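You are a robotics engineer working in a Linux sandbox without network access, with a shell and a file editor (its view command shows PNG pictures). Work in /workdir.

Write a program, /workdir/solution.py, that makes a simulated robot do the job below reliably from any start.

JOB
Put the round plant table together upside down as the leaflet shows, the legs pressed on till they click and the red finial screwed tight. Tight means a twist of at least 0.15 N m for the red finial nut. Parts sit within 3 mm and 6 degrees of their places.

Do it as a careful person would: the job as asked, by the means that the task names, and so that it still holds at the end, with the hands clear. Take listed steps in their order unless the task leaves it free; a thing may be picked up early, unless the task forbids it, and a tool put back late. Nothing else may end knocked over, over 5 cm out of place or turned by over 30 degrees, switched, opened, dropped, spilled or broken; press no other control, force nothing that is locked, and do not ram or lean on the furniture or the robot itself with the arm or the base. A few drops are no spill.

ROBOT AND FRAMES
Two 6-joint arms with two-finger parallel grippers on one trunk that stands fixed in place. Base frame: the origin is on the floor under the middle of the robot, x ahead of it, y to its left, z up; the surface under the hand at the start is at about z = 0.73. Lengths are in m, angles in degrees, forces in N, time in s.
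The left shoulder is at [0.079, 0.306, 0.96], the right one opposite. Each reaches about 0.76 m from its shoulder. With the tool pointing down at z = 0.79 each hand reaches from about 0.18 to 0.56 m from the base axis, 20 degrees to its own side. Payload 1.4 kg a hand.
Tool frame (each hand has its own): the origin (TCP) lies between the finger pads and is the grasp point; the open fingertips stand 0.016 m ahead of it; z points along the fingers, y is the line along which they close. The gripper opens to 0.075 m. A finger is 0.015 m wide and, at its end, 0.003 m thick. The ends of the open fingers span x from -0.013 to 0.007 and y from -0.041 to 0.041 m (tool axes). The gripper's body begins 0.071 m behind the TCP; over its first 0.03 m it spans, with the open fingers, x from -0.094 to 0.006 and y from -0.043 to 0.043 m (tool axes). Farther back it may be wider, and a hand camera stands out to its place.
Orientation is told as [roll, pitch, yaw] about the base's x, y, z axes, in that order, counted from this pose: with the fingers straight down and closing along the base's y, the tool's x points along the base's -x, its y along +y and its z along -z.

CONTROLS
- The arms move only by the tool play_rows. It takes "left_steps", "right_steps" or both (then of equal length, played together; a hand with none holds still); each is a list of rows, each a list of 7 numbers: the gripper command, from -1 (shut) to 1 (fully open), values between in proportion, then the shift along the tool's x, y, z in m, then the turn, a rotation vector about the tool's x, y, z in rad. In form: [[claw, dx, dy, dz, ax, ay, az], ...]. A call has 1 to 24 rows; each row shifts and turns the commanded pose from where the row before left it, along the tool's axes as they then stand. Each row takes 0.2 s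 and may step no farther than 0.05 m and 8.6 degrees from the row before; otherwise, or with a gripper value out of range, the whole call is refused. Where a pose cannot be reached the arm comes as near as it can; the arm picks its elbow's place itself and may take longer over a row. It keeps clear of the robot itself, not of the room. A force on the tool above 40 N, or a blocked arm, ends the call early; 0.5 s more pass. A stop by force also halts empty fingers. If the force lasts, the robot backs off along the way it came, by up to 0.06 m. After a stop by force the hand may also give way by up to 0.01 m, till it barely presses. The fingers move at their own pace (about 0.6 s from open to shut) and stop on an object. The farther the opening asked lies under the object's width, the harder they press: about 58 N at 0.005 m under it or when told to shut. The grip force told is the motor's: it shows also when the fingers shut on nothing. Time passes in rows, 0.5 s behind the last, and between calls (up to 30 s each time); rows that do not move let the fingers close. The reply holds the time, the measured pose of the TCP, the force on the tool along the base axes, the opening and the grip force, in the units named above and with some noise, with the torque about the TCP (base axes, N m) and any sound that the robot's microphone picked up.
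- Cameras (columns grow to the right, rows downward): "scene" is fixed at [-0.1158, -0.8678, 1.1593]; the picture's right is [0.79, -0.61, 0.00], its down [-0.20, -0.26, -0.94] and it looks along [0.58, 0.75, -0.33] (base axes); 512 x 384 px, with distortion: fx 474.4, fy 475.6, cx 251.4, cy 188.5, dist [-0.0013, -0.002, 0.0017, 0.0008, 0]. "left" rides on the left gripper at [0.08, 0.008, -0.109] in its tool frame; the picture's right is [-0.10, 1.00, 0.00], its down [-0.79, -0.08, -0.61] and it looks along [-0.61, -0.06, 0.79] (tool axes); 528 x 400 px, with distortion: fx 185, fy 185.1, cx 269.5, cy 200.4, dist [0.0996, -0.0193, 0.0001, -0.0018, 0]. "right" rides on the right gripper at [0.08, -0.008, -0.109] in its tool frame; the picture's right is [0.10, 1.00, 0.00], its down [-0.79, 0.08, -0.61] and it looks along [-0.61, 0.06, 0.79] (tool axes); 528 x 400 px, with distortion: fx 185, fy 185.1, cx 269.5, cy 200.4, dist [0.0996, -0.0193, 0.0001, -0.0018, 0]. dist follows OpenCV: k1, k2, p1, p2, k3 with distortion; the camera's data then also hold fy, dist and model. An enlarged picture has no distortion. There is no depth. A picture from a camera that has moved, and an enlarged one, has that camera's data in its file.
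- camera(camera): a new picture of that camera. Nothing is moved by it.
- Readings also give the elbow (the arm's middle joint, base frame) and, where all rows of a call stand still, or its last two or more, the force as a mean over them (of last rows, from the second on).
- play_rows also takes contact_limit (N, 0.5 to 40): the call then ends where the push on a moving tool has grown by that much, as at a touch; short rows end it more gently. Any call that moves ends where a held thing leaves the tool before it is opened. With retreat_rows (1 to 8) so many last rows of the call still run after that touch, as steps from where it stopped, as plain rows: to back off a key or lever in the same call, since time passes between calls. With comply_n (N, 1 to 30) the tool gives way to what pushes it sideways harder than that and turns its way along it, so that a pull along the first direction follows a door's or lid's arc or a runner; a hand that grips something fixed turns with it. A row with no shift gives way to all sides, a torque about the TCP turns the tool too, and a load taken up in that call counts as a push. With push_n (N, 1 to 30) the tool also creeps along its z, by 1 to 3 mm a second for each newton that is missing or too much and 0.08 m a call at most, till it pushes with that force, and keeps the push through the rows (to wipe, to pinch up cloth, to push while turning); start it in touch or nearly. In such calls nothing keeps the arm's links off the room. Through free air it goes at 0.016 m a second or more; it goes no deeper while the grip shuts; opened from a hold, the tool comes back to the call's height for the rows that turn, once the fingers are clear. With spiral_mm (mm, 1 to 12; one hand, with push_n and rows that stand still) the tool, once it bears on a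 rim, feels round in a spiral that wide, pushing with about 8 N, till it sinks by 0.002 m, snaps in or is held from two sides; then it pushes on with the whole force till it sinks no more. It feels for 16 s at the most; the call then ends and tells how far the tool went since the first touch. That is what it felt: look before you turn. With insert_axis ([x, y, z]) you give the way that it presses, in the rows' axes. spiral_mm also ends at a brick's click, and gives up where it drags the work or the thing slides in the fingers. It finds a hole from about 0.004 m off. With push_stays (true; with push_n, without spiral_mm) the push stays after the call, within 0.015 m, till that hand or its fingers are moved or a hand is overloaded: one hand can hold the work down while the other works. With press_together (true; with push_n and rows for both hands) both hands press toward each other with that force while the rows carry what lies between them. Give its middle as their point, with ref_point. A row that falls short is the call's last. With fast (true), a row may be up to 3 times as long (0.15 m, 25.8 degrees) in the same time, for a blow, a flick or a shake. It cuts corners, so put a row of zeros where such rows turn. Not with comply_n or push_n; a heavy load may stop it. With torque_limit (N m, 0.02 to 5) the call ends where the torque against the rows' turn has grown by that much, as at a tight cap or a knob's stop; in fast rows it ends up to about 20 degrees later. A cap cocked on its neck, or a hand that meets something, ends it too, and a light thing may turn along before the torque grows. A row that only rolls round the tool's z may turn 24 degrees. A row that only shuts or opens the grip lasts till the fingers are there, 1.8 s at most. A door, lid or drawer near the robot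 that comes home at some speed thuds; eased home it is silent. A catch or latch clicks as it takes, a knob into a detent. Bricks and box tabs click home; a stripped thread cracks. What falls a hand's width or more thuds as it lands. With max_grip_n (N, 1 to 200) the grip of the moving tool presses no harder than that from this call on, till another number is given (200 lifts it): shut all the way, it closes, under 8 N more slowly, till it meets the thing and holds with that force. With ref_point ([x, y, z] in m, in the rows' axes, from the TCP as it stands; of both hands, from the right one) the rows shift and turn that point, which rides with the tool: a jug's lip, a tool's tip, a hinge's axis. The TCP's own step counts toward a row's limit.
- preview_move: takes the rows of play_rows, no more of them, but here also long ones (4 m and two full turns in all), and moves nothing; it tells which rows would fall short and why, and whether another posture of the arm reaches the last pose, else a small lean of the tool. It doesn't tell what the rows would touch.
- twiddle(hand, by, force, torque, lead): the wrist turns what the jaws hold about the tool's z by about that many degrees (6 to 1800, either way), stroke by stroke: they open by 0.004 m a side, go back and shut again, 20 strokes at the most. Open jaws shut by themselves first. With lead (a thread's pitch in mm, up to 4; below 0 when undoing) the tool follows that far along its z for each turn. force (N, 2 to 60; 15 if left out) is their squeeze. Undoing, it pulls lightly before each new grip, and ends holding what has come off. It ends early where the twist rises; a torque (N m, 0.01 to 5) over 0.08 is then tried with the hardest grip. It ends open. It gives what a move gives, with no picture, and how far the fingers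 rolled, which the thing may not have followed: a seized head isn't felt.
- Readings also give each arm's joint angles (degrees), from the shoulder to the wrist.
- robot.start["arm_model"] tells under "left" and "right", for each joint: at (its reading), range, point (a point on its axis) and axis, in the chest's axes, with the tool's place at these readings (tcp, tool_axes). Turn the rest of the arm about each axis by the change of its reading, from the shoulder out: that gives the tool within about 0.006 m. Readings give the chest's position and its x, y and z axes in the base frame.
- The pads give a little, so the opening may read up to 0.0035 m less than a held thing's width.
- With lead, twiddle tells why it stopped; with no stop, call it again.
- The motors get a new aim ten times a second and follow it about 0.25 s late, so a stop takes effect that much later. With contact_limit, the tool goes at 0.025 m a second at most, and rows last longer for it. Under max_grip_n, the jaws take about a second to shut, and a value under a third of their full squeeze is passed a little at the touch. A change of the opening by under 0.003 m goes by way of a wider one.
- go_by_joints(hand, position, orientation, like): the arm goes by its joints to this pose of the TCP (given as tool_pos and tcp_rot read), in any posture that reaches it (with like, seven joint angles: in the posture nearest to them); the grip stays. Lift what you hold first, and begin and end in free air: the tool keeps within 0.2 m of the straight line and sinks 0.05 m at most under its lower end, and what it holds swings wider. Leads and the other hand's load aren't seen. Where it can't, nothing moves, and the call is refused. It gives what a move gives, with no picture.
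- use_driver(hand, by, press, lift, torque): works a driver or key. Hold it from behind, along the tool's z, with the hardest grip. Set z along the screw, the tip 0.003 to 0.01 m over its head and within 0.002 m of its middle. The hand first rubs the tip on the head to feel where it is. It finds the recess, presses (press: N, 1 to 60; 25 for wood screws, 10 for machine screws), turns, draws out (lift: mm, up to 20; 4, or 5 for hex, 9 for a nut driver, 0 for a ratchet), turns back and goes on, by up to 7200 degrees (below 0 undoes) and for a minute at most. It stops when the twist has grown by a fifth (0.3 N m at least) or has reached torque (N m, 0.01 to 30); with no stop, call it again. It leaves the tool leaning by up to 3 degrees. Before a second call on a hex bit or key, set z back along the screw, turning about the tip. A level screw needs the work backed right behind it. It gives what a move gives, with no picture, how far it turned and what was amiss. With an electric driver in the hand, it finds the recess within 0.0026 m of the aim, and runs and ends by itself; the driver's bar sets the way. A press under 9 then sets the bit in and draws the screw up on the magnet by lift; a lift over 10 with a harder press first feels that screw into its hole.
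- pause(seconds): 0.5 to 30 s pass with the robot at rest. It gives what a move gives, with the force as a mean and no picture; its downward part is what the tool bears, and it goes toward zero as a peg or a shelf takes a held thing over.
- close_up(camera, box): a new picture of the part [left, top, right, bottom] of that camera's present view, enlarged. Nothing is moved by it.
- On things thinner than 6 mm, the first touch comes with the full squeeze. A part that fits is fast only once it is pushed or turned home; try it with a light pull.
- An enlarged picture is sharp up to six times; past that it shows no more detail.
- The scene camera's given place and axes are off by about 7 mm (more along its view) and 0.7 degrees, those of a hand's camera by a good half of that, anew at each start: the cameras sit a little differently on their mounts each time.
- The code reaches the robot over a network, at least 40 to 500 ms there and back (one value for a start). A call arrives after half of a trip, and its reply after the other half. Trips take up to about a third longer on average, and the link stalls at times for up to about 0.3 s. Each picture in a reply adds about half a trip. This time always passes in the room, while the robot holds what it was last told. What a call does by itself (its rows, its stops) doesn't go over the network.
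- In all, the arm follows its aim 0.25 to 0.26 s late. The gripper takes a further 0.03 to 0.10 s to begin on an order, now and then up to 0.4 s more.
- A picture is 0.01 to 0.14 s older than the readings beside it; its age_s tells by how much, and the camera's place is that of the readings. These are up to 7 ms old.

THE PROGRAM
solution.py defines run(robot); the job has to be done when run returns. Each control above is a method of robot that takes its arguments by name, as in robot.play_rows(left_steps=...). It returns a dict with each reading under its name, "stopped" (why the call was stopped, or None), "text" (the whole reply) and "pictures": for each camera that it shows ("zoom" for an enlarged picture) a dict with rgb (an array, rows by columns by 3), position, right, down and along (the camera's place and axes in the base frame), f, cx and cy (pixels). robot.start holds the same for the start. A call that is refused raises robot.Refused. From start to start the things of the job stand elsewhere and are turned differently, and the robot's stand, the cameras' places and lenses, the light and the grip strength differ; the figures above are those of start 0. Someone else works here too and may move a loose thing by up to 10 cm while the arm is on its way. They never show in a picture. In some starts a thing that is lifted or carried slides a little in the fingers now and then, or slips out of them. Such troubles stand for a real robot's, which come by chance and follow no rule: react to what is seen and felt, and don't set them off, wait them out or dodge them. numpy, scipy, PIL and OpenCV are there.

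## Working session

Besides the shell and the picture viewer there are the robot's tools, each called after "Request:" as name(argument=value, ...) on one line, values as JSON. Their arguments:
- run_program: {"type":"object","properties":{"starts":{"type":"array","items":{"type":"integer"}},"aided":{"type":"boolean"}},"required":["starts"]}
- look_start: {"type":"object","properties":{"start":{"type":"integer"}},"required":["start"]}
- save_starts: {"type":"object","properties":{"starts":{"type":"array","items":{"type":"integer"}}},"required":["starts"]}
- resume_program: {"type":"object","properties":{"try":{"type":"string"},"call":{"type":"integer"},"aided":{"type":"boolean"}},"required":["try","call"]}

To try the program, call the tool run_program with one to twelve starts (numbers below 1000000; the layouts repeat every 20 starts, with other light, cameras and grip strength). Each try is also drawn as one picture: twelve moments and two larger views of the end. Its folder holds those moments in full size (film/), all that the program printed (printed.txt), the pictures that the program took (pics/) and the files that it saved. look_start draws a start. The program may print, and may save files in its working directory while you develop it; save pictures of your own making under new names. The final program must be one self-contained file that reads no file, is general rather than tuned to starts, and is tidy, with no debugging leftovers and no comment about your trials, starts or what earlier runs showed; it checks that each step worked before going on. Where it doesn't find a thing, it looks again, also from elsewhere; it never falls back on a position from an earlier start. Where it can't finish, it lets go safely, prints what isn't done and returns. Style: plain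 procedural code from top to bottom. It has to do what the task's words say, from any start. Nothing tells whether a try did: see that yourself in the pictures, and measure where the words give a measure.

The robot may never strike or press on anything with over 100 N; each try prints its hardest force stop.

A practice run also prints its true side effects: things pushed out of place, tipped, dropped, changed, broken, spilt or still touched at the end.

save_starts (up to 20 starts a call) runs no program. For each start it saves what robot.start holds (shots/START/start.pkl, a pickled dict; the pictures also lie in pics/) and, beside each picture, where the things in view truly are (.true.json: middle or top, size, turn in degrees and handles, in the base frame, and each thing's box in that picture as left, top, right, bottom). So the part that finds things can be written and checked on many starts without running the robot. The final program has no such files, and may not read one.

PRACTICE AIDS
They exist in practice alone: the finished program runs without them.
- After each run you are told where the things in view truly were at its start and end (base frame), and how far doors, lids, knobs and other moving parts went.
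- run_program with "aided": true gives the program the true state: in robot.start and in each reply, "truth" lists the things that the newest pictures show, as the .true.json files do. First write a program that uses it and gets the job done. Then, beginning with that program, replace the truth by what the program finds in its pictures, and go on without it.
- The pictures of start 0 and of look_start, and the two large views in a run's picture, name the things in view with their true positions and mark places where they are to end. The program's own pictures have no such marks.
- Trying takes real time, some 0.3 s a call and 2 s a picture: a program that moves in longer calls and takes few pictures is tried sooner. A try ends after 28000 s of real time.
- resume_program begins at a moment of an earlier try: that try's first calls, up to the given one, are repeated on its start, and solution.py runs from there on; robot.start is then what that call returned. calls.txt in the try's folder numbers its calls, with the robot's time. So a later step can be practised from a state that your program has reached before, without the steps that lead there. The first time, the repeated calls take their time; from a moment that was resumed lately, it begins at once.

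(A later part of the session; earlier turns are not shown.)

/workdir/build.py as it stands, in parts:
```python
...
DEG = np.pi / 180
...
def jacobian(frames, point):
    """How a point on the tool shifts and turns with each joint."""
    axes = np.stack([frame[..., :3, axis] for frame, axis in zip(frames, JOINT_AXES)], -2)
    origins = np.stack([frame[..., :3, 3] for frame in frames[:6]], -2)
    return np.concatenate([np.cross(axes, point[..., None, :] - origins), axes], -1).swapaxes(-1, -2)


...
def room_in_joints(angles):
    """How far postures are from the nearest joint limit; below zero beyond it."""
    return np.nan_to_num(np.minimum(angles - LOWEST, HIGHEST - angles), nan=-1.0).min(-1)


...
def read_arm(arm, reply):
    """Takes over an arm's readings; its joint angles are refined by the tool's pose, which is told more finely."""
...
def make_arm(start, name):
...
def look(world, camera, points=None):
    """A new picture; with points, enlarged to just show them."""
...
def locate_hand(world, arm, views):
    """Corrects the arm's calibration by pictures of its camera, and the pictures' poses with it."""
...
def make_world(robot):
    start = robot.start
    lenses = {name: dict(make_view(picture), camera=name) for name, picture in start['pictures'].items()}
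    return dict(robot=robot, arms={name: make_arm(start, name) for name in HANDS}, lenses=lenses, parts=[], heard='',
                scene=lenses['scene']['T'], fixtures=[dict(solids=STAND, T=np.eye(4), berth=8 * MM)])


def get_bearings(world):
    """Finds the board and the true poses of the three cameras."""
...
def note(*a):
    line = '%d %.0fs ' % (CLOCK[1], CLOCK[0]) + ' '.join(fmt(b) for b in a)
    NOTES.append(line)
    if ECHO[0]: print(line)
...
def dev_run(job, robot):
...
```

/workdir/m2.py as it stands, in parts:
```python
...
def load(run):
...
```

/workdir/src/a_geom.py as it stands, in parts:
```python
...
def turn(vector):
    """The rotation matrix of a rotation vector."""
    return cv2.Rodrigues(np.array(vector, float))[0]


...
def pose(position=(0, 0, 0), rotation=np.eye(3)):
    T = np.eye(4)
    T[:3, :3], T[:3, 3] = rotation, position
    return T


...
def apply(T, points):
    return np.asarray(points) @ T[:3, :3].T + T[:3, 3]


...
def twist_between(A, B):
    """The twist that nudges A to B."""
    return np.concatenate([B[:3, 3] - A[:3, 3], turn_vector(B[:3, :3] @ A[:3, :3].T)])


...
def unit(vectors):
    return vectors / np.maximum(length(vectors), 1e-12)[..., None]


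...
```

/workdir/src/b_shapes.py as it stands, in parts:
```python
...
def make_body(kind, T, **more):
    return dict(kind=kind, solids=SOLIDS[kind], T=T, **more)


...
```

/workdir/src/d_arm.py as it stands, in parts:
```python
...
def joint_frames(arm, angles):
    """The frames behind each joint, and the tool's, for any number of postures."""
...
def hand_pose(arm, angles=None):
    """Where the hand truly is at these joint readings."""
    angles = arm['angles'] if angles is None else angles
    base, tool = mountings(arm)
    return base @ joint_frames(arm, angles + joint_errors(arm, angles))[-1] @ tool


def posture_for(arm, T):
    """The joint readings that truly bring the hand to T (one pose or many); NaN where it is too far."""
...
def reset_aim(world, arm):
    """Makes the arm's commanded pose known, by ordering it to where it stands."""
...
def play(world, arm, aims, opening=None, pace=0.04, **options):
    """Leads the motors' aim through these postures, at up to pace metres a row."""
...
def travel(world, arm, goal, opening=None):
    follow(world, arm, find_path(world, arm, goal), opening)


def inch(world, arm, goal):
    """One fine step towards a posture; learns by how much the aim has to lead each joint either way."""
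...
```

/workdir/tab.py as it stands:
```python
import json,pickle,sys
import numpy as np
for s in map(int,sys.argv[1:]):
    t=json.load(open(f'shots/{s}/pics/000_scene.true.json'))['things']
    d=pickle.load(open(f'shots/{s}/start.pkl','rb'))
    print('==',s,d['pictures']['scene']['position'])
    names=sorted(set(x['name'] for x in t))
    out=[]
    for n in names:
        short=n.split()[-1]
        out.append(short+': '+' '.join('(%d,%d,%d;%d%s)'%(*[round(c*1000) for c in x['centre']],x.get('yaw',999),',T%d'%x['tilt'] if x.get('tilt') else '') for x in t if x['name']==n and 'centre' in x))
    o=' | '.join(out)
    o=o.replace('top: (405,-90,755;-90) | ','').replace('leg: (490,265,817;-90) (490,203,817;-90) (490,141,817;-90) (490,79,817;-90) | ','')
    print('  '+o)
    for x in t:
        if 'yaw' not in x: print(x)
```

```bash
cd /workdir && cat src/d_arm.py
```

```text
# ----------------------------------------------------------------------------------------------- the arms' model

JOINT_AXES = (2, 1, 1, 1, 2, 0)
LINKS = np.array([(0, 0, 0), (0.02, 0, 0), (0, 0, 0.264), (0.245, 0, 0.06), (0.074, 0, 0), (0, 0, 0)])
TOOL = pose((0.1663, 0, -0.044), turn(90 * DEG * Y))
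LOWEST = np.array([-110, -60, -62, -85, -80, -114]) * DEG
HIGHEST = np.array([110, 114, 78, 85, 80, 114]) * DEG
LEVERS = np.array([0.45, 0.45, 0.4, 0.25, 0.18, 0.1])
FRICTION = np.array([0.2, 0.6, 0.4, 0.4, 0.45, 0.4]) * DEG
STIFFNESS = np.array([80.0, 80.0, 80.0, 10.0, 10.0, 10.0])
FULL_OPENING = 0.075

# An arm's errors, six numbers each: joint offsets, sag per N m, backlash, the base's pose, the tool's pose, and a
# rest that holds only near the present posture.
ERROR_GUESS = np.array([[0] * 6, [0, 0.08, 0.18, 0.45, 0.4, 0], [-0.15, -0.05, -0.04, -0.04, -0.08, -0.05],
                        [0] * 6, [0] * 6, [0] * 6]) * DEG
ERROR_SPREAD = np.array([[1.6 * DEG] * 6, np.array([0.01, 0.07, 0.13, 0.25, 0.3, 0.3]) * DEG, [0.05 * DEG] * 6,
                         [8 * MM] * 3 + [DEG] * 3, [3 * MM] * 3 + [0.5 * DEG] * 3, [0.7 * MM] * 3 + [0.15 * DEG] * 3])


def joint_frames(arm, angles):
    """The frames behind each joint, and the tool's, for any number of postures."""
    frames = [np.broadcast_to(pose(arm['base']), angles.shape[:-1] + (4, 4))]
    for joint, axis in enumerate(JOINT_AXES):
        step = np.tile(pose(LINKS[joint]), angles.shape[:-1] + (1, 1))
        a, b = (axis + 1) % 3, (axis + 2) % 3
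        step[..., a, a] = step[..., b, b] = np.cos(angles[..., joint])
        step[..., b, a] = np.sin(angles[..., joint])
        step[..., a, b] = -step[..., b, a]
        frames.append(frames[-1] @ step)
    return frames[1:] + [frames[-1] @ TOOL]


def jacobian(frames, point):
    """How a point on the tool shifts and turns with each joint."""
    axes = np.stack([frame[..., :3, axis] for frame, axis in zip(frames, JOINT_AXES)], -2)
    origins = np.stack([frame[..., :3, 3] for frame in frames[:6]], -2)
    return np.concatenate([np.cross(axes, point[..., None, :] - origins), axes], -1).swapaxes(-1, -2)


def joint_errors(arm, angles):
    frames = joint_frames(arm, angles)
    weights = [(1, LINKS[2] / 2, 13.0), (2, LINKS[3] / 2, 9.0), (3, LINKS[4] * 0.7, 4.5), (4, 0.06 * X, 10.0)]
    torque = sum(-weight * jacobian(frames, (frames[link] @ [*at, 1])[..., :3])[..., 2, :] * (np.arange(6) <= link)
                 for link, at, weight in weights)
    return arm['errors'][0] + arm['errors'][1] * torque + arm['errors'][2] * arm['lash']


def mountings(arm):
    """The true poses of an arm's base and tool, each counted from where the readings have it."""
    pivot = pose(arm['base'] + [0.3, 0, -0.15])
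    return nudged(pivot, arm['errors'][3]) @ inverse(pivot), nudged(np.eye(4), arm['errors'][4] + arm['errors'][5])


def hand_pose(arm, angles=None):
    """Where the hand truly is at these joint readings."""
    angles = arm['angles'] if angles is None else angles
    base, tool = mountings(arm)
    return base @ joint_frames(arm, angles + joint_errors(arm, angles))[-1] @ tool


def posture_for(arm, T):
    """The joint readings that truly bring the hand to T (one pose or many); NaN where it is too far."""
    base, tool = mountings(arm)
    wrist = inverse(base) @ T @ inverse(TOOL @ tool)
    x, y, z = np.moveaxis(wrist[..., :3, 3] - arm['base'], -1, 0)
    heading = np.arctan2(y, x)
    cos, sin = np.cos(heading)[..., None], np.sin(heading)[..., None]
    ahead, aside = cos * wrist[..., 0, :3] + sin * wrist[..., 1, :3], cos * wrist[..., 1, :3] - sin * wrist[..., 0, :3]
    pitch = np.arctan2(-wrist[..., 2, 0], ahead[..., 0])
    out, up = np.hypot(x, y) - LINKS[1, 0] - LINKS[4, 0] * np.cos(pitch), z + LINKS[4, 0] * np.sin(pitch)
    upper, fore, span = LINKS[2, 2], length(LINKS[3]), np.hypot(out, up)
    cosine = (upper ** 2 + span ** 2 - fore ** 2) / (2 * upper * span)
    shoulder = np.pi / 2 - np.arctan2(up, out) - np.arccos(np.where(np.abs(cosine) < 1, cosine, np.nan))
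    slope = np.arctan2(LINKS[3, 2], LINKS[3, 0]) - np.arctan2(up - upper * np.cos(shoulder),
                                                              out - upper * np.sin(shoulder))
    angles = np.stack([heading, shoulder, slope - shoulder, pitch - slope, np.arcsin(np.clip(aside[..., 0], -1, 1)),
                       np.arctan2(-aside[..., 2], aside[..., 1])], -1)
    return angles - joint_errors(arm, angles - arm['errors'][0])


def room_in_joints(angles):
    """How far postures are from the nearest joint limit; below zero beyond it."""
    return np.nan_to_num(np.minimum(angles - LOWEST, HIGHEST - angles), nan=-1.0).min(-1)


def error_rates(arm):
    """How the hand's true pose changes with each of the arm's errors."""
    here, steps = hand_pose(arm), np.eye(36).reshape(36, 6, 6) * 0.002
    return np.column_stack([twist_between(here, hand_pose(dict(arm, errors=arm['errors'] + step))) / 0.002
                            for step in steps])


def learn_errors(arm, rates, T, won):
    """Takes it into the arm's calibration that a picture, with the information won, put the hand at T."""
    before = rates @ arm['doubt'] @ rates.T
    gain = arm['doubt'] @ rates.T @ np.linalg.inv(before)
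    for _ in range(2):
        arm['errors'] = arm['errors'] + (gain @ twist_between(hand_pose(arm), T)).reshape(6, 6)
    doubt = arm['doubt'] - gain @ (before - np.linalg.inv(np.linalg.inv(before) + won)) @ gain.T
    arm['doubt'] = (doubt + doubt.T) / 2


def fade_rest(arm, kept):
    """Forgets a share of that part of the calibration which holds only for one posture."""
    arm['errors'][5] *= kept
    arm['doubt'][30:] *= kept
    arm['doubt'][:, 30:] *= kept
    arm['doubt'][30:, 30:] += (1 - kept ** 2) * np.diag(ERROR_SPREAD[5] ** 2)


def read_arm(arm, reply):
    """Takes over an arm's readings; its joint angles are refined by the tool's pose, which is told more finely."""
    name = arm['name']
    roll, pitch, yaw = np.array(reply[name + '_tcp_rot']) * DEG
    arm['read'] = pose(reply[name + '_tool_pos'], turn(yaw * Z) @ turn(pitch * Y) @ turn(roll * X) @ turn(np.pi * Y))
    angles = (np.delete(reply[name + '_joint angles'], 2) - [0, 0, 90, 0, 90, 0]) * arm['signs'] * DEG
    frames = joint_frames(arm, angles)
    scale = np.repeat([12.0, 1.0], 3)
    rates = jacobian(frames, frames[-1][:3, 3]) * scale[:, None]
    angles += np.linalg.solve(rates.T @ rates + np.eye(6), rates.T @ (scale * twist_between(frames[-1], arm['read'])))
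    moved = angles - arm.get('angles', angles)
    arm['lash'] = np.clip(arm['lash'] + moved / (0.15 * DEG), -1, 1)
    fade_rest(arm, np.exp(-length(moved) / 0.4))
    arm.update(angles=angles, moved=moved, opening=reply[name + '_opening'], squeeze=reply[name + '_grip_force'],
               force=np.array(reply.get(name + '_mean force', reply[name + '_wrist_force'])))


def make_arm(start, name):
    side = 1 if name == 'left' else -1
    base = np.array([*start['arm_model'][name]['point'][0][:2], 0]) + start['chest position']
    arm = dict(name=name, side=side, base=base, signs=np.array([-side, 1, 1, 1, side, -side]), lash=np.zeros(6),
               errors=ERROR_GUESS.copy(), doubt=np.diag(ERROR_SPREAD.ravel() ** 2), claw=1.0, held=None,
               leads=np.array([-FRICTION, FRICTION]))
    read_arm(arm, start)
    arm.update(aim=arm['angles'], mount=inverse(arm['read']) @ make_view(start['pictures'][name])['T'])
    return arm


# ------------------------------------------------------------------------------------------- keeping clear of things

def other_arm(world, arm):
    return world['arms'][HANDS[arm['name'] == 'left']]


LIMBS = [lathe('hand', [(36, -30), (36, 295)]), hull('hand', [(x, y, z + x / 4) for x in (-35, 280) for y in (-36, 36)
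                                                              for z in (-36, 50)]),
         box('hand', (0, 105), (-36, 36), (-32, 95))]


def arm_bodies(arm, angles=None):
    """An arm as an obstacle, with its hand, its camera and what it holds."""
    angles = arm['angles'] if angles is None else angles
    T, frames = hand_pose(arm, angles), joint_frames(arm, angles)
    bodies = hand_bodies(T, arm['opening']) + [dict(solids=CAMERA_BOOM, T=T @ pose(arm['side'] * 8 * MM * Y))]
    bodies += [dict(solids=[limb], T=frame) for limb, frame in zip(LIMBS, frames[1:4])]
    return bodies + ([dict(arm['held'], T=T @ arm['grip'])] if arm['held'] else [])


def resting_parts(world):
    return [part for part in world['parts'] if not any(arm['held'] is part for arm in world['arms'].values())]


def without(bodies, *left_out):
    return [body for body in bodies if not any(body is other for other in left_out)]


def scenery(world):
    return [world['board'], world['top']] + world['fixtures'] + resting_parts(world)


def obstacles(world, arm):
    return scenery(world) + [dict(body, berth=0.02) for body in arm_bodies(other_arm(world, arm))]


def distances(bodies, points):
    """The distance of each point from the bench and from the bodies less their berth, up to 0.06 m."""
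    flat = points.reshape(-1, 3)
    least = np.minimum(flat[:, 2] - BENCH_Z, 0.06)
    for body in bodies:
        middles = np.array([solid['middle'] for solid in body['solids']])
        reach = max(length(solid['middle'] - middles.mean(0)) + solid['reach'] for solid in body['solids'])
        near = np.flatnonzero(length(flat - apply(body['T'], middles.mean(0))) < reach + 0.06)
        local = apply(inverse(body['T']), flat[near])
        for solid in body['solids'] if len(near) else []:
            close = np.abs(local[:, 2] - solid['middle'][2]) < solid['reach'] + 0.03
            found = solid_distance(solid, local[close]) - body.get('berth', 0)
            least[near[close]] = np.minimum(least[near[close]], found)
    return least.reshape(points.shape[:-1])


def hand_points(arm, opening):
    fingers = [FINGER_POINTS[side] + side * opening / 2 * Y for side in (-1, 1)]
    return np.vstack(fingers + [PALM_POINTS, BOOM_POINTS + arm['side'] * 8 * MM * Y])


def carried_points(arm):
    """The hand as it is now, with what it holds, in the tool's frame."""
    held = [apply(arm['grip'], POINTS[arm['held']['kind']])] if arm['held'] else []
    return np.vstack([hand_points(arm, arm['opening'])] + held)


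def spread_out(poses, points):
    return points @ poses[:, :3, :3].swapaxes(1, 2) + poses[:, None, :3, 3]


def clearance(arm, postures, points, bodies):
    """For each posture, how far the tool's points, the wrist and the forearm stay from the bodies."""
    frames = joint_frames(arm, postures)
    bones = np.concatenate([spread_out(frames[2], np.linspace(0.3, 1, 5)[:, None] * LINKS[3]),
                            spread_out(frames[3], np.array([(0.074, 0, 0.06), (0.04, 0, 0.04)]))], 1)
    found = distances(bodies, np.concatenate([bones, spread_out(hand_pose(arm, postures), points)], 1))
    return np.minimum(found[:, :bones.shape[1]].min(1) - 0.038, found.min(1))


def between(start, goal, step):
    count = max(2, int(length((goal - start) * LEVERS) / step) + 2)
    return start + np.linspace(0, 1, count)[:, None] * (goal - start)


def find_path(world, arm, goal):
    """Postures that lead to the goal well clear of everything: the shortest way through ever wider samples."""
    start, points, bodies = arm['angles'], carried_points(arm), obstacles(world, arm)
    ends = np.array([start, goal])
    at_ends = clearance(arm, ends, points, bodies)

    def free(postures, margin):
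        away = length((postures[:, None] - ends) * LEVERS)
        needed = np.minimum(margin, (at_ends - 1.5 * MM + 0.1 * away).min(1))
        return clearance(arm, postures, points, bodies) >= needed

    random = np.random.default_rng(0)
    for count, scatter, margin in ((0, 0, 0.018), (40, 0.04, 0.018), (60, 0.09, 0.016), (100, 0.16, 0.010)):
        samples = start + random.uniform(-0.2, 1.2, (count, 1)).clip(0, 1) * (goal - start)
        samples += (random.normal(size=(count, 6)) * [0.6, 1, 1, 0.5, 0.3, 0.3] - [0, 0.8, 0.5, 0, 0, 0]) * scatter / LEVERS
        nodes = np.vstack([ends, samples.clip(LOWEST, HIGHEST)])
        nodes = nodes[free(nodes, margin)]
        costs, cleared = length((nodes[:, None] - nodes) * LEVERS) + 0.02, set()
        for _ in range(count + 1):
            total, previous = dijkstra(costs, indices=1, return_predecessors=True)
            if np.isinf(total[0]):
                break
            way = [0]
            while way[-1] != 1:
                way.append(previous[way[-1]])
            for a, b in zip(way, way[1:]):
                if (a, b) not in cleared and not free(between(nodes[a], nodes[b], 0.015), margin).all():
                    costs[a, b] = costs[b, a] = np.inf
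                    break
                cleared.add((a, b))
            else:
                return list(nodes[way[1:]])
    raise Setback('no clear way for the %s arm' % arm['name'])


# ------------------------------------------------------------------------------------------------ moving the arms

def take_reply(world, reply):
    for arm in world['arms'].values():
        read_arm(arm, reply)
    world['heard'] += reply['text']
    return reply


def reset_aim(world, arm):
    """Makes the arm's commanded pose known, by ordering it to where it stands."""
    R = arm['read'][:3, :3] @ turn(np.pi * Y)
    angles = np.array([np.arctan2(R[2, 1], R[2, 2]), -np.arcsin(R[2, 0]), np.arctan2(R[1, 0], R[0, 0])]) / DEG
    like = np.insert(arm['angles'] * arm['signs'] / DEG + [0, 0, 90, 0, 90, 0], 2, 0)
    arm['aim'] = arm['angles']
    take_reply(world, world['robot'].go_by_joints(hand=arm['name'], position=arm['read'][:3, 3].tolist(),
                                                  orientation=angles.tolist(), like=like.tolist()))


def play(world, arm, aims, opening=None, pace=0.04, **options):
    """Leads the motors' aim through these postures, at up to pace metres a row."""
    if opening is not None:
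        arm['claw'] = float(np.clip(2 * opening / FULL_OPENING - 1, -1, 1))
    steps = []
    for start, goal in zip([arm['aim'], *aims], aims):
        fine = joint_frames(arm, start + np.linspace(0, 1, 9)[:, None] * (goal - start))[-1]
        twists = np.array([twist_between(a, b) for a, b in zip(fine, fine[1:])])
        count = 1 + int(8 * max(length(twists[:, :3]).max(), length(twists[:, 3:]).max() * 0.31) / pace)
        steps += [start + (goal - start) * (k + 1) / count for k in range(count)]
    for first in range(0, len(steps), 24):
        batch = steps[first:first + 24]
        poses = joint_frames(arm, np.array([arm['aim'], *batch]))[-1]
        rows = [[arm['claw'], *twist_between(np.eye(4), step).tolist()] for step in inverse(poses[:-1]) @ poses[1:]]
        reply = take_reply(world, world['robot'].play_rows(**{arm['name'] + '_steps': rows}, **options))
        arm['aim'] = batch[-1]
        if reply['stopped']:
            arm['aim'] = arm['angles']
            raise Setback('the %s arm was stopped: %s' % (arm['name'], reply['stopped']))


def follow(world, arm, postures, opening=None, pace=0.04):
    """Moves through these postures; the aim leads each joint by what its friction holds back."""
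    aims, lead = [], (arm['aim'] - arm['angles']).clip(-FRICTION, FRICTION)
    for start, goal in zip([arm['angles'], *postures], postures):
        lead = np.where(np.abs(goal - start) > 0.05 * DEG, np.sign(goal - start) * FRICTION, lead)
        aims.append(goal + lead)
    arm['leads'] = np.array([-FRICTION, FRICTION])
    play(world, arm, aims + aims[-1:], opening, pace)


def travel(world, arm, goal, opening=None):
    follow(world, arm, find_path(world, arm, goal), opening)


def inch(world, arm, goal):
    """One fine step towards a posture; learns by how much the aim has to lead each joint either way."""
    error = goal - arm['angles']
    wanted = np.sign(error) * (np.abs(error) * LEVERS > 0.25 * MM)
    rest = arm['angles'] + 0.7 * (arm['aim'] - arm['angles']) + 0.3 * arm['leads'].mean(0)
    play(world, arm, [np.where(wanted == 0, rest, goal + np.where(wanted > 0, arm['leads'][1], arm['leads'][0]))])
    lead = (arm['aim'] - arm['angles']).clip(-3 * FRICTION, 3 * FRICTION)
    for row, way in enumerate((-1, 1)):
        slid = way * arm['moved'] > 0.1 * DEG
        arm['leads'][row] = np.where(slid | (way * lead > way * arm['leads'][row]), lead, arm['leads'][row])
```

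View /workdir/start0/pics/000_scene.png

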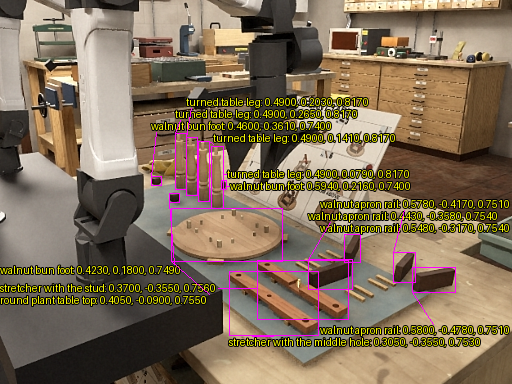

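View /workdir/start0/pics/000_right.png

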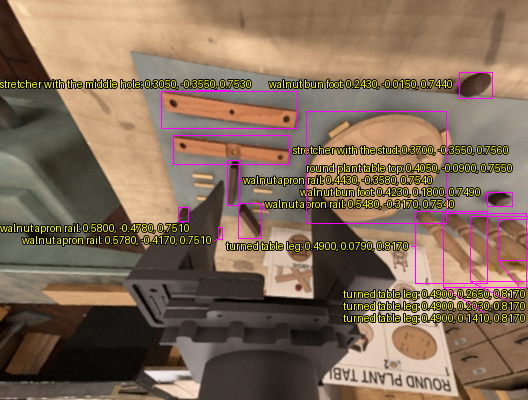

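```bash
cd /workdir && python3 tab.py 0 5 && cat e2.py && cat t2.py && ls runs runs/005_start1 | head -40 && cat shots/0/*scene*.true.json | head -c 1500
```

```text
== 0 [-0.1158 -0.8678  1.1593]
  nut: (259,264,748;-81) | hole: (305,-355,753;-90) | stud: (370,-355,756;-90) | rail: (580,-478,751;172,T8) (548,-317,754;30) (443,-358,754;175) (578,-417,751;21,T8) | foot: (243,-15,744;17,T28) (460,361,740;6) (423,180,749;14) (594,216,740;19)
== 5 [ 0.1743 -0.9577  1.0737]
  nut: (318,92,739;46,T180) | top: (505,-90,755;-90) | hole: (405,-355,753;-90) | stud: (470,-355,756;-90) | leg: (590,265,817;-90) (590,203,817;-90) (590,141,817;-90) (590,79,817;-90) | rail: (316,-319,736;-77,T90) (625,-477,754;47) (682,-332,736;77,T90) (517,-268,754;-108) | foot: (450,151,749;176) (468,353,740;-105,T180) (529,117,749;118) (673,18,740;-103)
import time, os
LOG=[]
def run(robot):
    def call(n,**k):
        t=time.time(); r=getattr(robot,n)(**k); LOG.append((n,k,r,time.time()-t)); return r
    t0=time.time()
    r=robot.start
    T=r['truth']; T=T['things'] if isinstance(T,dict) else T
    top=[t for t in T if t['name'].endswith('table top')][0]
    c=np.array(top['centre']); B=rv([0,0,np.radians(top['yaw']+90)])
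    cam=r['pictures']['scene']
    def zoom(p,z):
        d=np.array(p)-cam['position']
        u=cam['cx']+cam['f']*(d@cam['right'])/(d@cam['along']); v=cam['cy']+cam['f']*(d@cam['down'])/(d@cam['along'])
        w,hh=256/z,192/z
        u=np.clip(u,w,512-w); v=np.clip(v,hh,384-hh)
        return call('close_up',camera='scene',box=[int(u-w),int(v-hh),int(u+w),int(v+hh)])
    S={h:dict(p=np.array(r[h+'_tool_pos']),R=rpy(r[h+'_tcp_rot']),m=model(r,h)) for h in ['left','right']}
    def go(h,p,R,g=1,step=0.04):
        st=S[h]
        p=np.array(p,float)
        w=Rot.from_matrix(st['R'].T@R).as_rotvec()
        n=max(1,int(np.ceil(max(np.linalg.norm(p-st['p'])/step,np.linalg.norm(w)/0.14))))
        rows=[];Rc=st['R']
        for i in range(n):
            rows.append([g,*(Rc.T@(p-st['p'])/n),*(w/n)]);Rc=Rc@rv(w/n)
        rows.append([g,0,0,0,0,0,0])
        r=call('play_rows',**{h+'_steps':rows}); st['p']=p;st['R']=R
        r['cmd']=(h,p,R)
        if r['stopped']: print(r['stopped'])
        return r
    zoom(c,3.4)
    for o in [(0.05,-0.36,0),(-0.08,-0.3,0),(0.08,-0.2,0),(-0.1,0.36,0)]: zoom(c+B@o,3.5)
    zoom(c+B@[0.085,0.25,0.06],3.5)
    zoom(c+B@[0.085,0.169,0.02],6);zoom(c+B@[0.085,0.169,0.11],6)
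    for t in T:
        if 'stretcher' in t['name'] or 'nut' in t['name'] or t.get('tilt',0)>80: zoom(t['centre'],6)
    rng=np.random.default_rng(0)
    for h in ['right','left']:
        m=S[h]['m']; home=(S[h]['p'],S[h]['R'])
        b=m['pt'][0]
        if np.linalg.norm((c-b)[:2])>0.65: continue
        n=0;tries=0
        while n<14 and tries<2000:
            tries+=1
            p=c+[rng.uniform(-0.13,0.03),rng.uniform(-0.25,0.06),rng.uniform(0.08,0.25)]
            if h=='left': p[2]=rng.uniform(0.95,1.02);p[1]+=0.2
            az=np.degrees(np.arctan2(p[1]-b[1],p[0]-b[0]))
            R=rv([0,0,np.radians(az)])@rv([np.radians(rng.uniform(-15,15)),-np.radians(rng.uniform(-20,30)),0])@rpy([0,0,rng.uniform(-50,50)])
            q,e=ik(m,p,R)
            d=c-(p+R@[0.08,0,-0.109]);d/=np.linalg.norm(d)
            if e>1e-4 or abs(q[3])>1.48 or d@R@[-0.45,0,0.89]<0.8: continue
            go(h,p,R);call('camera',camera=h);n+=1
            if n in (5,):
                for s in (1,-1,1,-1):
                    go(h,*fk(m,q+s*0.04));go(h,p,R);call('camera',camera=h)
                call('close_up',camera=h,box=[0,0,528,400])
                zoom(p+[0,0,0.06],3)
        go(h,*home)
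    print(time.strftime('%X',time.gmtime(t0)),time.time()-t0, [ (n,round(np.mean([l[3] for l in LOG if l[0]==n]),2)) for n in set(l[0] for l in LOG)])
    pickle.dump((robot.start,LOG),open('log.pkl','wb'))
from dev import *
import types
st,L=pickle.load(open('runs/005_start5/log.pkl','rb'))
for h in HANDS:
    arm=make_arm(st,h);E=[]
    for n,k,r,dt in L:
        if n=='play_rows' and h+'_steps' in k:
            a=(np.delete(r[h+'_joint angles'],2)-[0,0,90,0,90,0])*arm['signs']*DEG
            E.append(tw(twist_between(np.eye(4),inverse(joint_frames(arm,a)[-1])@tool(r,h))))
            read_arm(arm,r)
    print(np.mean(E,0),np.std(E,0),(posture_for(arm,hand_pose(arm))-arm['angles'])/DEG)
print(len(hand_points(arm,0.03)),{k:len(v) for k,v in POINTS.items()})
for s in range(20):
    st=pickle.load(open(f'shots/{s}/start.pkl','rb'));tr=json.load(open(f'shots/{s}/pics/000_scene.true.json'))['things'];B=true_board(tr)
    NOTES.clear();t=time.time()
    w=make_world(types.SimpleNamespace(start=st));get_bearings(w)
    print(s,fmt(twist_between(B,w['board']['T'])),[n[12:] for n in NOTES[-2:]],len(NOTES),'%.1f'%(time.time()-t))
runs:
002_start1
003_start1
004_start1
005_start1
005_start13
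005_start5
005_start7

runs/005_start1:
calls.txt
film
film.png
loc.pkl
log.pkl
pics
printed.txt
solution.pycat: 'shots/0/*scene*.true.json': No such file or directory
```

```bash
cd /workdir && sed -i 's/TOOL = pose((0.1663, 0, -0.044)/TOOL = pose((0.1661, 0, -0.0438)/' src/d_arm.py && cat > mk.sh <<'E'
#!/bin/bash
# usage: mk.sh main.py
cat /workdir/src/[a-y]_*.py $1 > /workdir/solution.py
python3 -m pyflakes /workdir/solution.py 2>/dev/null | head; python3 -c "import ast;ast.parse(open('/workdir/solution.py').read())"
E
chmod +x mk.sh; ls shots/0 shots/0/pics
cat > e3.py <<'E'


def down(p, yaw=0.0, tilt=0.0, az=0.0):
    return pose(p, turn(az * Z) @ turn(-tilt * Y) @ turn(yaw * Z) @ turn(np.pi * Y))

def job(robot):
    ECHO[0] = True
    world = make_world(robot)
    get_bearings(world)
    B = world['board']['T']
    world['parts'] = [make_body('leg', B @ pose((0.085, y, 0.009))) for y in (.169, .231, .293, .355)]
    for arm in world['arms'].values():
        a = arm['angles']
        reset_aim(world, arm)
        note('reset', list((arm['angles'] - a) / DEG))
        for o in (0.075, 0.03, 0.0):
            play(world, arm, [arm['aim']], o)
            robot.close_up(camera=arm['name'], box=[132, 130, 396, 330])
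    arm = world['arms']['right']
    rng = np.random.default_rng(1)
    def err(goal):
        return twist_between(joint_frames(arm, goal)[-1], joint_frames(arm, arm['angles'])[-1])
    for k in range(4):
        T = down(B[:3, 3] + [rng.uniform(-.06, .06), rng.uniform(-.1, .0), rng.uniform(.07, .16)], rng.uniform(-1, 1), rng.uniform(0, .4), 0.3)
        goal = posture_for(arm, T)
        travel(world, arm, goal)
        note('travel', err(goal), list((arm['aim'] - arm['angles']) / DEG))
        for j in range(3):
            inch(world, arm, goal)
            note('  inch', err(goal), list((arm['aim'] - arm['angles']) / DEG))
    T = down(B[:3, 3] + [0, 0, 0.06], 0, 0.0, 0.3)
    travel(world, arm, posture_for(arm, T))
    for z in np.arange(0.05, 0.015, -0.003):
        T[2, 3] = BENCH_Z + z
        play(world, arm, [posture_for(arm, T)] * 3)
        note('press', z, hand_pose(arm), list((arm['aim'] - arm['angles']) / DEG), list(arm['force']))
    T[2, 3] = 0.82
    play(world, arm, [posture_for(arm, T)] * 2)

def run(robot):
    dev_run(job, robot)
E
./mk.sh e3.py
```

```text
shots/0:
pics
start.pkl

shots/0/pics:
000_left.json
000_left.png
000_left.true.json
000_right.json
000_right.png
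000_right.true.json
000_scene.json
000_scene.png
000_scene.true.json
```

Request:
run_program(starts=[0])

```text
start 0: the program ran to its end; ended at 58 s after 44 calls; force stops 0; side effects: none; picture: runs/006_start0/film.png
truly, at the start (base frame, m): walnut apron rail middle [0.58, -0.478, 0.751], turned 172.0 degrees; walnut bun foot middle [0.243, -0.015, 0.744], turned 17.0 degrees; walnut apron rail middle [0.548, -0.317, 0.754], turned 30.0 degrees; walnut bun foot middle [0.46, 0.361, 0.74], turned 6.0 degrees; walnut apron rail middle [0.443, -0.358, 0.754], turned 175.0 degrees; walnut bun foot middle [0.423, 0.18, 0.749], turned 14.0 degrees; walnut apron rail middle [0.578, -0.417, 0.751], turned 21.0 degrees; walnut bun foot middle [0.594, 0.216, 0.74], turned 19.0 degrees; stretcher with the stud middle [0.37, -0.355, 0.756], turned -90.0 degrees; stretcher with the middle hole middle [0.305, -0.355, 0.753], turned -90.0 degrees; turned table leg middle [0.49, 0.265, 0.817], turned -90.0 degrees; turned table leg middle [0.49, 0.203, 0.817], turned -90.0 degrees; turned table leg middle [0.49, 0.141, 0.817], turned -90.0 degrees; turned table leg middle [0.49, 0.079, 0.817], turned -90.0 degrees; red finial nut middle [0.259, 0.264, 0.748], turned -81.0 degrees; round plant table top middle [0.405, -0.09, 0.755], turned -90.0 degrees
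truly, at the end (base frame, m): walnut apron rail middle [0.58, -0.478, 0.751], turned 172.0 degrees; walnut bun foot middle [0.243, -0.015, 0.744], turned 17.0 degrees; walnut apron rail middle [0.548, -0.317, 0.754], turned 30.0 degrees; walnut bun foot middle [0.46, 0.361, 0.74], turned 6.0 degrees; walnut apron rail middle [0.443, -0.358, 0.754], turned 175.0 degrees; walnut bun foot middle [0.423, 0.18, 0.749], turned 14.0 degrees; walnut apron rail middle [0.578, -0.417, 0.751], turned 21.0 degrees; stretcher with the stud middle [0.37, -0.355, 0.756], turned -90.0 degrees; stretcher with the middle hole middle [0.305, -0.355, 0.753], turned -90.0 degrees; turned table leg middle [0.49, 0.265, 0.817], turned -90.0 degrees; turned table leg middle [0.49, 0.203, 0.817], turned -90.0 degrees; turned table leg middle [0.49, 0.141, 0.817], turned -90.0 degrees; turned table leg middle [0.49, 0.079, 0.817], turned -90.0 degrees; red finial nut middle [0.259, 0.264, 0.748], turned -81.0 degrees; round plant table top middle [0.405, -0.09, 0.755], turned -90.0 degrees; plant table parts board middle [0.405, -0.09, 0.74], turned -90.0 degrees
.1 0.7|0.17 -0.38 0.17] [-0.276 0.688 -0.3 0.628 0.478 0.49]
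20 23s   inch [-0.1 -0.5 0.0|-0.15 -0.02 0.19] [-0.222 0.605 0.392 0.345 0.452 0.417]
21 24s   inch [-0.2 0.1 0.1|0.14 0.07 0.11] [-0.115 0.444 0.259 0.287 0.3 0.554]
22 26s   inch [-0.4 0.0 0.1|0.10 0.13 0.06] [-0.0836 0.291 0.203 0.114 0.153 0.363]
23 28s travel [-2.4 -2.3 -4.6|-0.44 0.77 0.00] [-0.0929 -1.14 0.143 -0.489 -0.391 -0.285]
24 29s   inch [-0.8 -0.4 -3.1|-0.26 0.18 0.18] [0.134 -0.919 -0.623 -0.13 -0.187 -0.191]
25 30s   inch [-0.3 -1.3 -1.8|-0.09 0.20 -0.01] [-0.0634 -1.09 -0.78 0.507 0.431 -0.136]
26 31s   inch [0.4 0.3 0.1|0.04 -0.10 0.20] [0.107 -1.06 -0.799 0.612 0.308 -0.0384]
27 34s travel [-2.0 -0.2 -1.9|-0.15 0.52 0.20] [-0.256 -0.884 0.339 -0.602 0.443 0.54]
28 35s   inch [-1.8 -0.3 -1.7|-0.19 0.48 0.19] [-0.255 -0.864 -0.436 -0.613 0.36 0.377]
29 36s   inch [0.1 -0.7 -1.1|0.09 0.10 0.06] [-0.099 -1.03 -0.302 -0.499 0.0744 0.326]
30 37s   inch [0.6 0.4 1.4|-0.15 -0.36 -0.12] [0.0765 -0.749 -0.23 0.471 -0.192 0.175]
32 40s press 0.05 <411.2 -90.2 787.4 yaw -162.8 tilt 179.4> [0.0232 0.978 0.132 -0.346 -0.0542 -0.121] [-0.61 -0.32 1.54]
33 42s press 0.047 <410.6 -90.5 783.8 yaw -162.8 tilt 179.7> [-0.0148 0.78 0.297 -0.707 -0.0628 -0.0984] [-0.69 0.02 1.2]
34 44s press 0.044 <411.3 -90.2 781.7 yaw -162.8 tilt 179.6> [-0.137 0.822 0.473 -0.801 -0.0121 -0.066] [0.09 -0.13 1.04]
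35 45s press 0.041 <411.9 -89.9 778.3 yaw -162.8 tilt 179.4> [-0.051 0.786 0.413 -0.628 -0.0783 -0.102] [0.22 0.25 1.27]
36 46s press 0.038 <411.9 -89.9 776.8 yaw -162.8 tilt 179.4> [-0.0969 0.994 0.432 -0.779 -0.0622 -0.0958] [-0.18 0.01 3.34]
37 48s press 0.035 <411.9 -89.9 776.6 yaw -162.8 tilt 179.4> [-0.067 1.31 0.586 -1.21 -0.0578 -0.0808] [-0.45 0.15 4.55]
38 50s press 0.032 <411.9 -89.9 776.5 yaw -162.8 tilt 179.4> [-0.0954 1.61 0.71 -1.64 -0.0632 -0.0897] [-0.36 0.12 5.91]
39 51s press 0.029 <411.9 -89.9 776.4 yaw -162.8 tilt 179.4> [-0.0769 1.93 0.831 -2.09 -0.0608 -0.0839] [-0.76 0.08 7.11]
40 52s press 0.026 <411.9 -89.9 776.3 yaw -162.8 tilt 179.4> [-0.0893 2.26 0.938 -2.53 -0.0651 -0.0895] [-1.03 -0.68 8.3]
41 54s press 0.023 <411.9 -89.8 776.0 yaw -162.8 tilt 179.4> [0.00678 2.56 1.06 -2.93 -0.0891 -0.0399] [-1.02 -0.87 9.16]
42 55s press 0.02 <411.9 -89.9 775.8 yaw -162.8 tilt 179.4> [-0.048 2.92 1.1 -3.33 -0.0699 -0.0393] [0.17 0.44 10]
43 57s press 0.017 <411.9 -89.9 775.6 yaw -162.8 tilt 179.4> [-0.0645 3.22 1.22 -3.77 -0.0733 -0.0397] [-2.35 -1.15 11.6]
calls 44 pics 6 real 68 cpu 1
```

```bash
cd /workdir && head -c 3500 runs/006_start0/printed.txt; cat > t3.py <<'E'
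from dev import *
st,L=pickle.load(open('runs/006_start0/log.pkl','rb'))
arm=make_arm(st,'right')
for n,k,r,dt in L[31:43]:
    read_arm(arm,r)
    J=jacobian(joint_frames(arm,arm['angles']),arm['read'][:3,3])
    print(arm['angles']/DEG, J.T@np.r_[arm['force'],r['right_ft_torque']], r['right_ft_torque'])
print(L[0][2]['text'])
E
python3 t3.py; ls runs/006_start0/pics; cat grid.py
```

```text
0 0s locate left [13.1 3.0 13.3|1.42 -2.14 0.83] 0.817 189
0 0s locate right [5.4 -5.0 8.9|-1.17 -3.11 0.24] 0.814 439
0 0s locate left [16.0 7.7 22.5|1.23 -0.08 0.56] 0.706 170
0 0s locate right [0.1 -3.4 9.0|-1.16 -3.08 0.25] 0.815 440
1 2s reset [0.0234 -0.0139 0.0189 0.0123 0.01 0.0132]
8 8s reset [0 0 0 0 0 0]
15 17s travel [-0.8 -0.5 1.4|-0.20 -0.00 -0.07] [0.133 0.811 -0.434 -0.687 -0.269 -0.525]
16 18s   inch [0.4 -0.6 1.1|0.25 0.00 -0.17] [-0.015 0.811 -0.325 -0.423 0.242 -0.251]
17 19s   inch [0.2 -0.1 -0.2|-0.13 -0.15 0.01] [0.15 0.801 -0.443 -0.174 -0.258 -0.162]
18 20s   inch [0.3 -0.8 0.2|-0.00 0.03 -0.11] [0.112 0.638 -0.452 0.345 0.224 -0.0616]
19 22s travel [1.3 1.1 0.7|0.17 -0.38 0.17] [-0.276 0.688 -0.3 0.628 0.478 0.49]
20 23s   inch [-0.1 -0.5 0.0|-0.15 -0.02 0.19] [-0.222 0.605 0.392 0.345 0.452 0.417]
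21 24s   inch [-0.2 0.1 0.1|0.14 0.07 0.11] [-0.115 0.444 0.259 0.287 0.3 0.554]
22 26s   inch [-0.4 0.0 0.1|0.10 0.13 0.06] [-0.0836 0.291 0.203 0.114 0.153 0.363]
23 28s travel [-2.4 -2.3 -4.6|-0.44 0.77 0.00] [-0.0929 -1.14 0.143 -0.489 -0.391 -0.285]
24 29s   inch [-0.8 -0.4 -3.1|-0.26 0.18 0.18] [0.134 -0.919 -0.623 -0.13 -0.187 -0.191]
25 30s   inch [-0.3 -1.3 -1.8|-0.09 0.20 -0.01] [-0.0634 -1.09 -0.78 0.507 0.431 -0.136]
26 31s   inch [0.4 0.3 0.1|0.04 -0.10 0.20] [0.107 -1.06 -0.799 0.612 0.308 -0.0384]
27 34s travel [-2.0 -0.2 -1.9|-0.15 0.52 0.20] [-0.256 -0.884 0.339 -0.602 0.443 0.54]
28 35s   inch [-1.8 -0.3 -1.7|-0.19 0.48 0.19] [-0.255 -0.864 -0.436 -0.613 0.36 0.377]
29 36s   inch [0.1 -0.7 -1.1|0.09 0.10 0.06] [-0.099 -1.03 -0.302 -0.499 0.0744 0.326]
30 37s   inch [0.6 0.4 1.4|-0.15 -0.36 -0.12] [0.0765 -0.749 -0.23 0.471 -0.192 0.175]
32 40s press 0.05 <411.2 -90.2 787.4 yaw -162.8 tilt 179.4> [0.0232 0.978 0.132 -0.346 -0.0542 -0.121] [-0.61 -0.32 1.54]
33 42s press 0.047 <410.6 -90.5 783.8 yaw -162.8 tilt 179.7> [-0.0148 0.78 0.297 -0.707 -0.0628 -0.0984] [-0.69 0.02 1.2]
34 44s press 0.044 <411.3 -90.2 781.7 yaw -162.8 tilt 179.6> [-0.137 0.822 0.473 -0.801 -0.0121 -0.066] [0.09 -0.13 1.04]
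35 45s press 0.041 <411.9 -89.9 778.3 yaw -162.8 tilt 179.4> [-0.051 0.786 0.413 -0.628 -0.0783 -0.102] [0.22 0.25 1.27]
36 46s press 0.038 <411.9 -89.9 776.8 yaw -162.8 tilt 179.4> [-0.0969 0.994 0.432 -0.779 -0.0622 -0.0958] [-0.18 0.01 3.34]
37 48s press 0.035 <411.9 -89.9 776.6 yaw -162.8 tilt 179.4> [-0.067 1.31 0.586 -1.21 -0.0578 -0.0808] [-0.45 0.15 4.55]
38 50s press 0.032 <411.9 -89.9 776.5 yaw -162.8 tilt 179.4> [-0.0954 1.61 0.71 -1.64 -0.0632 -0.0897] [-0.36 0.12 5.91]
39 51s press 0.029 <411.9 -89.9 776.4 yaw -162.8 tilt 179.4> [-0.0769 1.93 0.831 -2.09 -0.0608 -0.0839] [-0.76 0.08 7.11]
40 52s press 0.026 <411.9 -89.9 776.3 yaw -162.8 tilt 179.4> [-0.0893 2.26 0.938 -2.53 -0.0651 -0.0895] [-1.03 -0.68 8.3]
41 54s press 0.023 <411.9 -89.8 776.0 yaw -162.8 tilt 179.4> [0.00678 2.56 1.06 -2.93 -0.0891 -0.0399] [-1.02 -0.87 9.16]
42 55s press 0.02 <411.9 -89.9 775.8 yaw -162.8 tilt 179.4> [-0.048 2.92 1.1 -3.33 -0.0699 -0.0393] [0.17 0.44 10]
43 57s press 0.017 <411.9 -89.9 775.6 yaw -162.8 tilt 179.4> [-0.0645 3.22 1.22 -3.77 -0.0733 -0.0397] [-2.35 -1.15 11.6]
calls 44 pics 6 real 68 cpu 1
[ 29.29  51.14 -13.08  52.57   1.58  12.29] [-0.02 -0.45 -0.02  0.26  0.    0.04] [-0.03, 0.01, -0.04]
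[ 29.21  51.64 -13.07  52.37   1.56  12.3 ] [ 0.16 -0.32  0.02  0.23  0.05  0.  ] [-0.04, 0.02, 0.01]
[ 29.25  51.91 -13.08  52.     1.51  12.28] [-0.06 -0.32 -0.11  0.13  0.02 -0.  ] [-0.01, 0.09, 0.0]
[ 29.22  52.26 -12.87  51.35   1.54  12.31] [ 0.04 -0.54 -0.32 -0.    0.07  0.01] [0.02, 0.03, 0.0]
[ 29.23  52.38 -12.68  51.04   1.55  12.32] [ 0.04 -1.26 -0.54  0.2   0.06  0.01] [-0.01, 0.01, 0.0]
[ 29.21  52.39 -12.67  51.01   1.54  12.31] [ 0.12 -1.7  -0.7   0.29  0.1   0.05] [-0.02, 0.0, -0.03]
[ 29.23  52.41 -12.67  50.99   1.55  12.32] [ 0.15 -2.21 -0.93  0.38  0.12 -0.01] [-0.03, 0.04, 0.03]
[ 29.23  52.43 -12.67  50.98   1.55  12.32] [ 0.18 -2.63 -1.04  0.5   0.12  0.03] [-0.06, 0.0, -0.01]
[ 29.24  52.44 -12.67  50.97   1.55  12.32] [-0.01 -2.99 -1.05  0.69  0.05 -0.02] [-0.05, -0.01, 0.01]
[ 29.17  52.48 -12.68  50.94   1.58  12.28] [-0.07 -3.31 -1.18  0.75  0.05 -0.03] [-0.04, 0.0, 0.02]
[ 29.15  52.47 -12.64  50.89   1.57  12.27] [ 0.09 -3.92 -1.87  0.44  0.13  0.06] [-0.08, 0.03, -0.03]
[ 29.15  52.51 -12.66  50.89   1.57  12.27] [ 0.06 -3.99 -1.14  1.2   0.15  0.03] [-0.05, 0.02, -0.03]
clock: 1.5
left_tool_pos: [0.2997, 0.3992, 0.957]
left_tcp_rot: [0.9, 0.6, 0.2]
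left_wrist_force: [-0.2, -0.2, -0.7]
left_ft_torque: [0.01, -0.03, -0.02]
left_opening: 0.075
left_grip_force: 0.1
left_joint angles: [-18.7, 6.7, 0.0, 102.8, 70.8, 91.0, -18.5]
left_elbow: [0.108, 0.316, 1.222]
right_tool_pos: [0.3087, -0.2925, 0.9579]
right_tcp_rot: [0.5, -0.6, 0.0]
right_wrist_force: [-0.9, -0.2, -0.2]
right_ft_torque: [-0.01, 0.02, 0.0]
right_opening: 0.075
right_grip_force: 0.0
right_joint angles: [1.2, 4.2, 0.0, 105.1, 70.1, 89.5, 1.2]
right_elbow: [0.0989, -0.2989, 1.2231]
chest position: [0.0001, -0.0, 0.9602]
chest axes: [[1.0, 0.0, 0.0], [0.0, 1.0, 0.0], [0.0, 0.0, 1.0]]
000_left.json
000_left.png
000_right.json
000_right.png
000_scene.json
000_scene.png
003_zoom.json
003_zoom.png
005_zoom.json
005_zoom.png
008_zoom.json
008_zoom.png
011_zoom.json
011_zoom.png
013_zoom.json
013_zoom.png
016_zoom.json
016_zoom.png
import sys,cv2,numpy as np
# usage: grid.py out ncols scale files...
out=sys.argv[1]; n=int(sys.argv[2]); sc=float(sys.argv[3])
ims=[cv2.imread(f) for f in sys.argv[4:]]
H=max(i.shape[0] for i in ims); W=max(i.shape[1] for i in ims)
o=[]
for f,i in zip(sys.argv[4:],ims):
    c=np.zeros((H,W,3),np.uint8); c[:i.shape[0],:i.shape[1]]=i
    c=cv2.resize(c,None,fx=sc,fy=sc,interpolation=cv2.INTER_AREA if sc<1 else cv2.INTER_CUBIC)
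    cv2.putText(c,f.split('/')[-1][:-4],(3,12),0,0.4,(0,255,255),1)
    o.append(c)
while len(o)%n: o.append(o[0]*0)
cv2.imwrite(out,np.vstack([np.hstack(o[i:i+n]) for i in range(0,len(o),n)]))
```

```bash
cd /workdir && python3 grid.py v/g.png 3 1 runs/006_start0/pics/*zoom.png && cat runs/006_start0/pics/003_zoom.json
```

```text
{"position": [0.2213, 0.4046, 1.0667], "right": [0.0941, 0.9954, 0.0147], "down": [0.7932, -0.0839, 0.6031], "along": [0.6016, -0.045, -0.7975], "f": 381.0, "cx": 273.2, "cy": 142.8, "age_s": 0.031}
```

View /workdir/v/g.png

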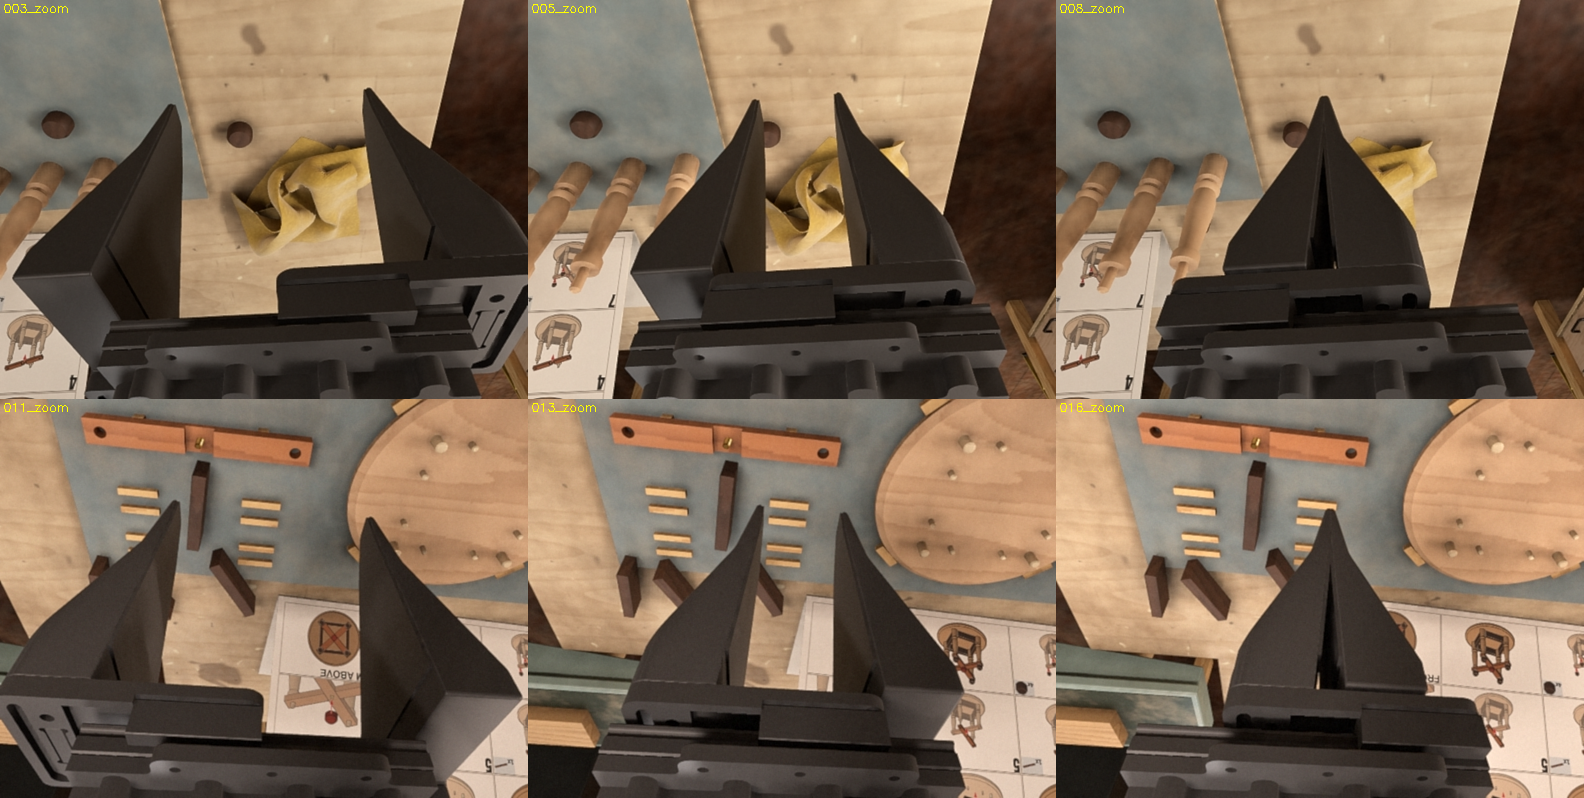

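```bash
cd /workdir && cat > e4.py <<'E'


def job(robot):
    ECHO[0] = True
    world = make_world(robot)
    get_bearings(world)
    B = world['board']['T']
    world['parts'] = [make_body('leg', B @ pose((0.085, y, 0.009))) for y in (.169, .231, .293, .355)]
    arm = world['arms']['right']
    reset_aim(world, arm)
    p = np.array([0.36, -0.42, 0.85])
    d = unit(world['scene'][:3, 3] - p)
    z = unit(-Z + d * (d @ Z))
    out = []
    for name, R in (('side', np.column_stack([np.cross(-d, z), -d, z])), ('front', np.column_stack([d, np.cross(z, d), z]))):
        goal = posture_for(arm, pose(p, R))
        note(name, list(goal / DEG))
        if room_in_joints(goal) < 0: continue
        for o in (0.075, 0.0):
            travel(world, arm, goal, o)
            play(world, arm, [arm['aim']] * 3)
            locate_hand(world, arm, [look(world, 'right')])
            T = hand_pose(arm)
            out.append((name, o, T, look(world, 'scene', apply(T, [[-.09, -.06, -.07], [.01, .06, .02]])), look(world, 'scene', apply(T, [[-.1, -.07, -.22], [.11, .07, .02]]))))
    pickle.dump([(n, o, T, *[{k: v[k] for k in v if k != 'hands'} for v in vs]) for n, o, T, *vs in out], open('hand.pkl', 'wb'))

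def run(robot):
    dev_run(job, robot)
E
./mk.sh e4.py
```

```text
(no output)
```

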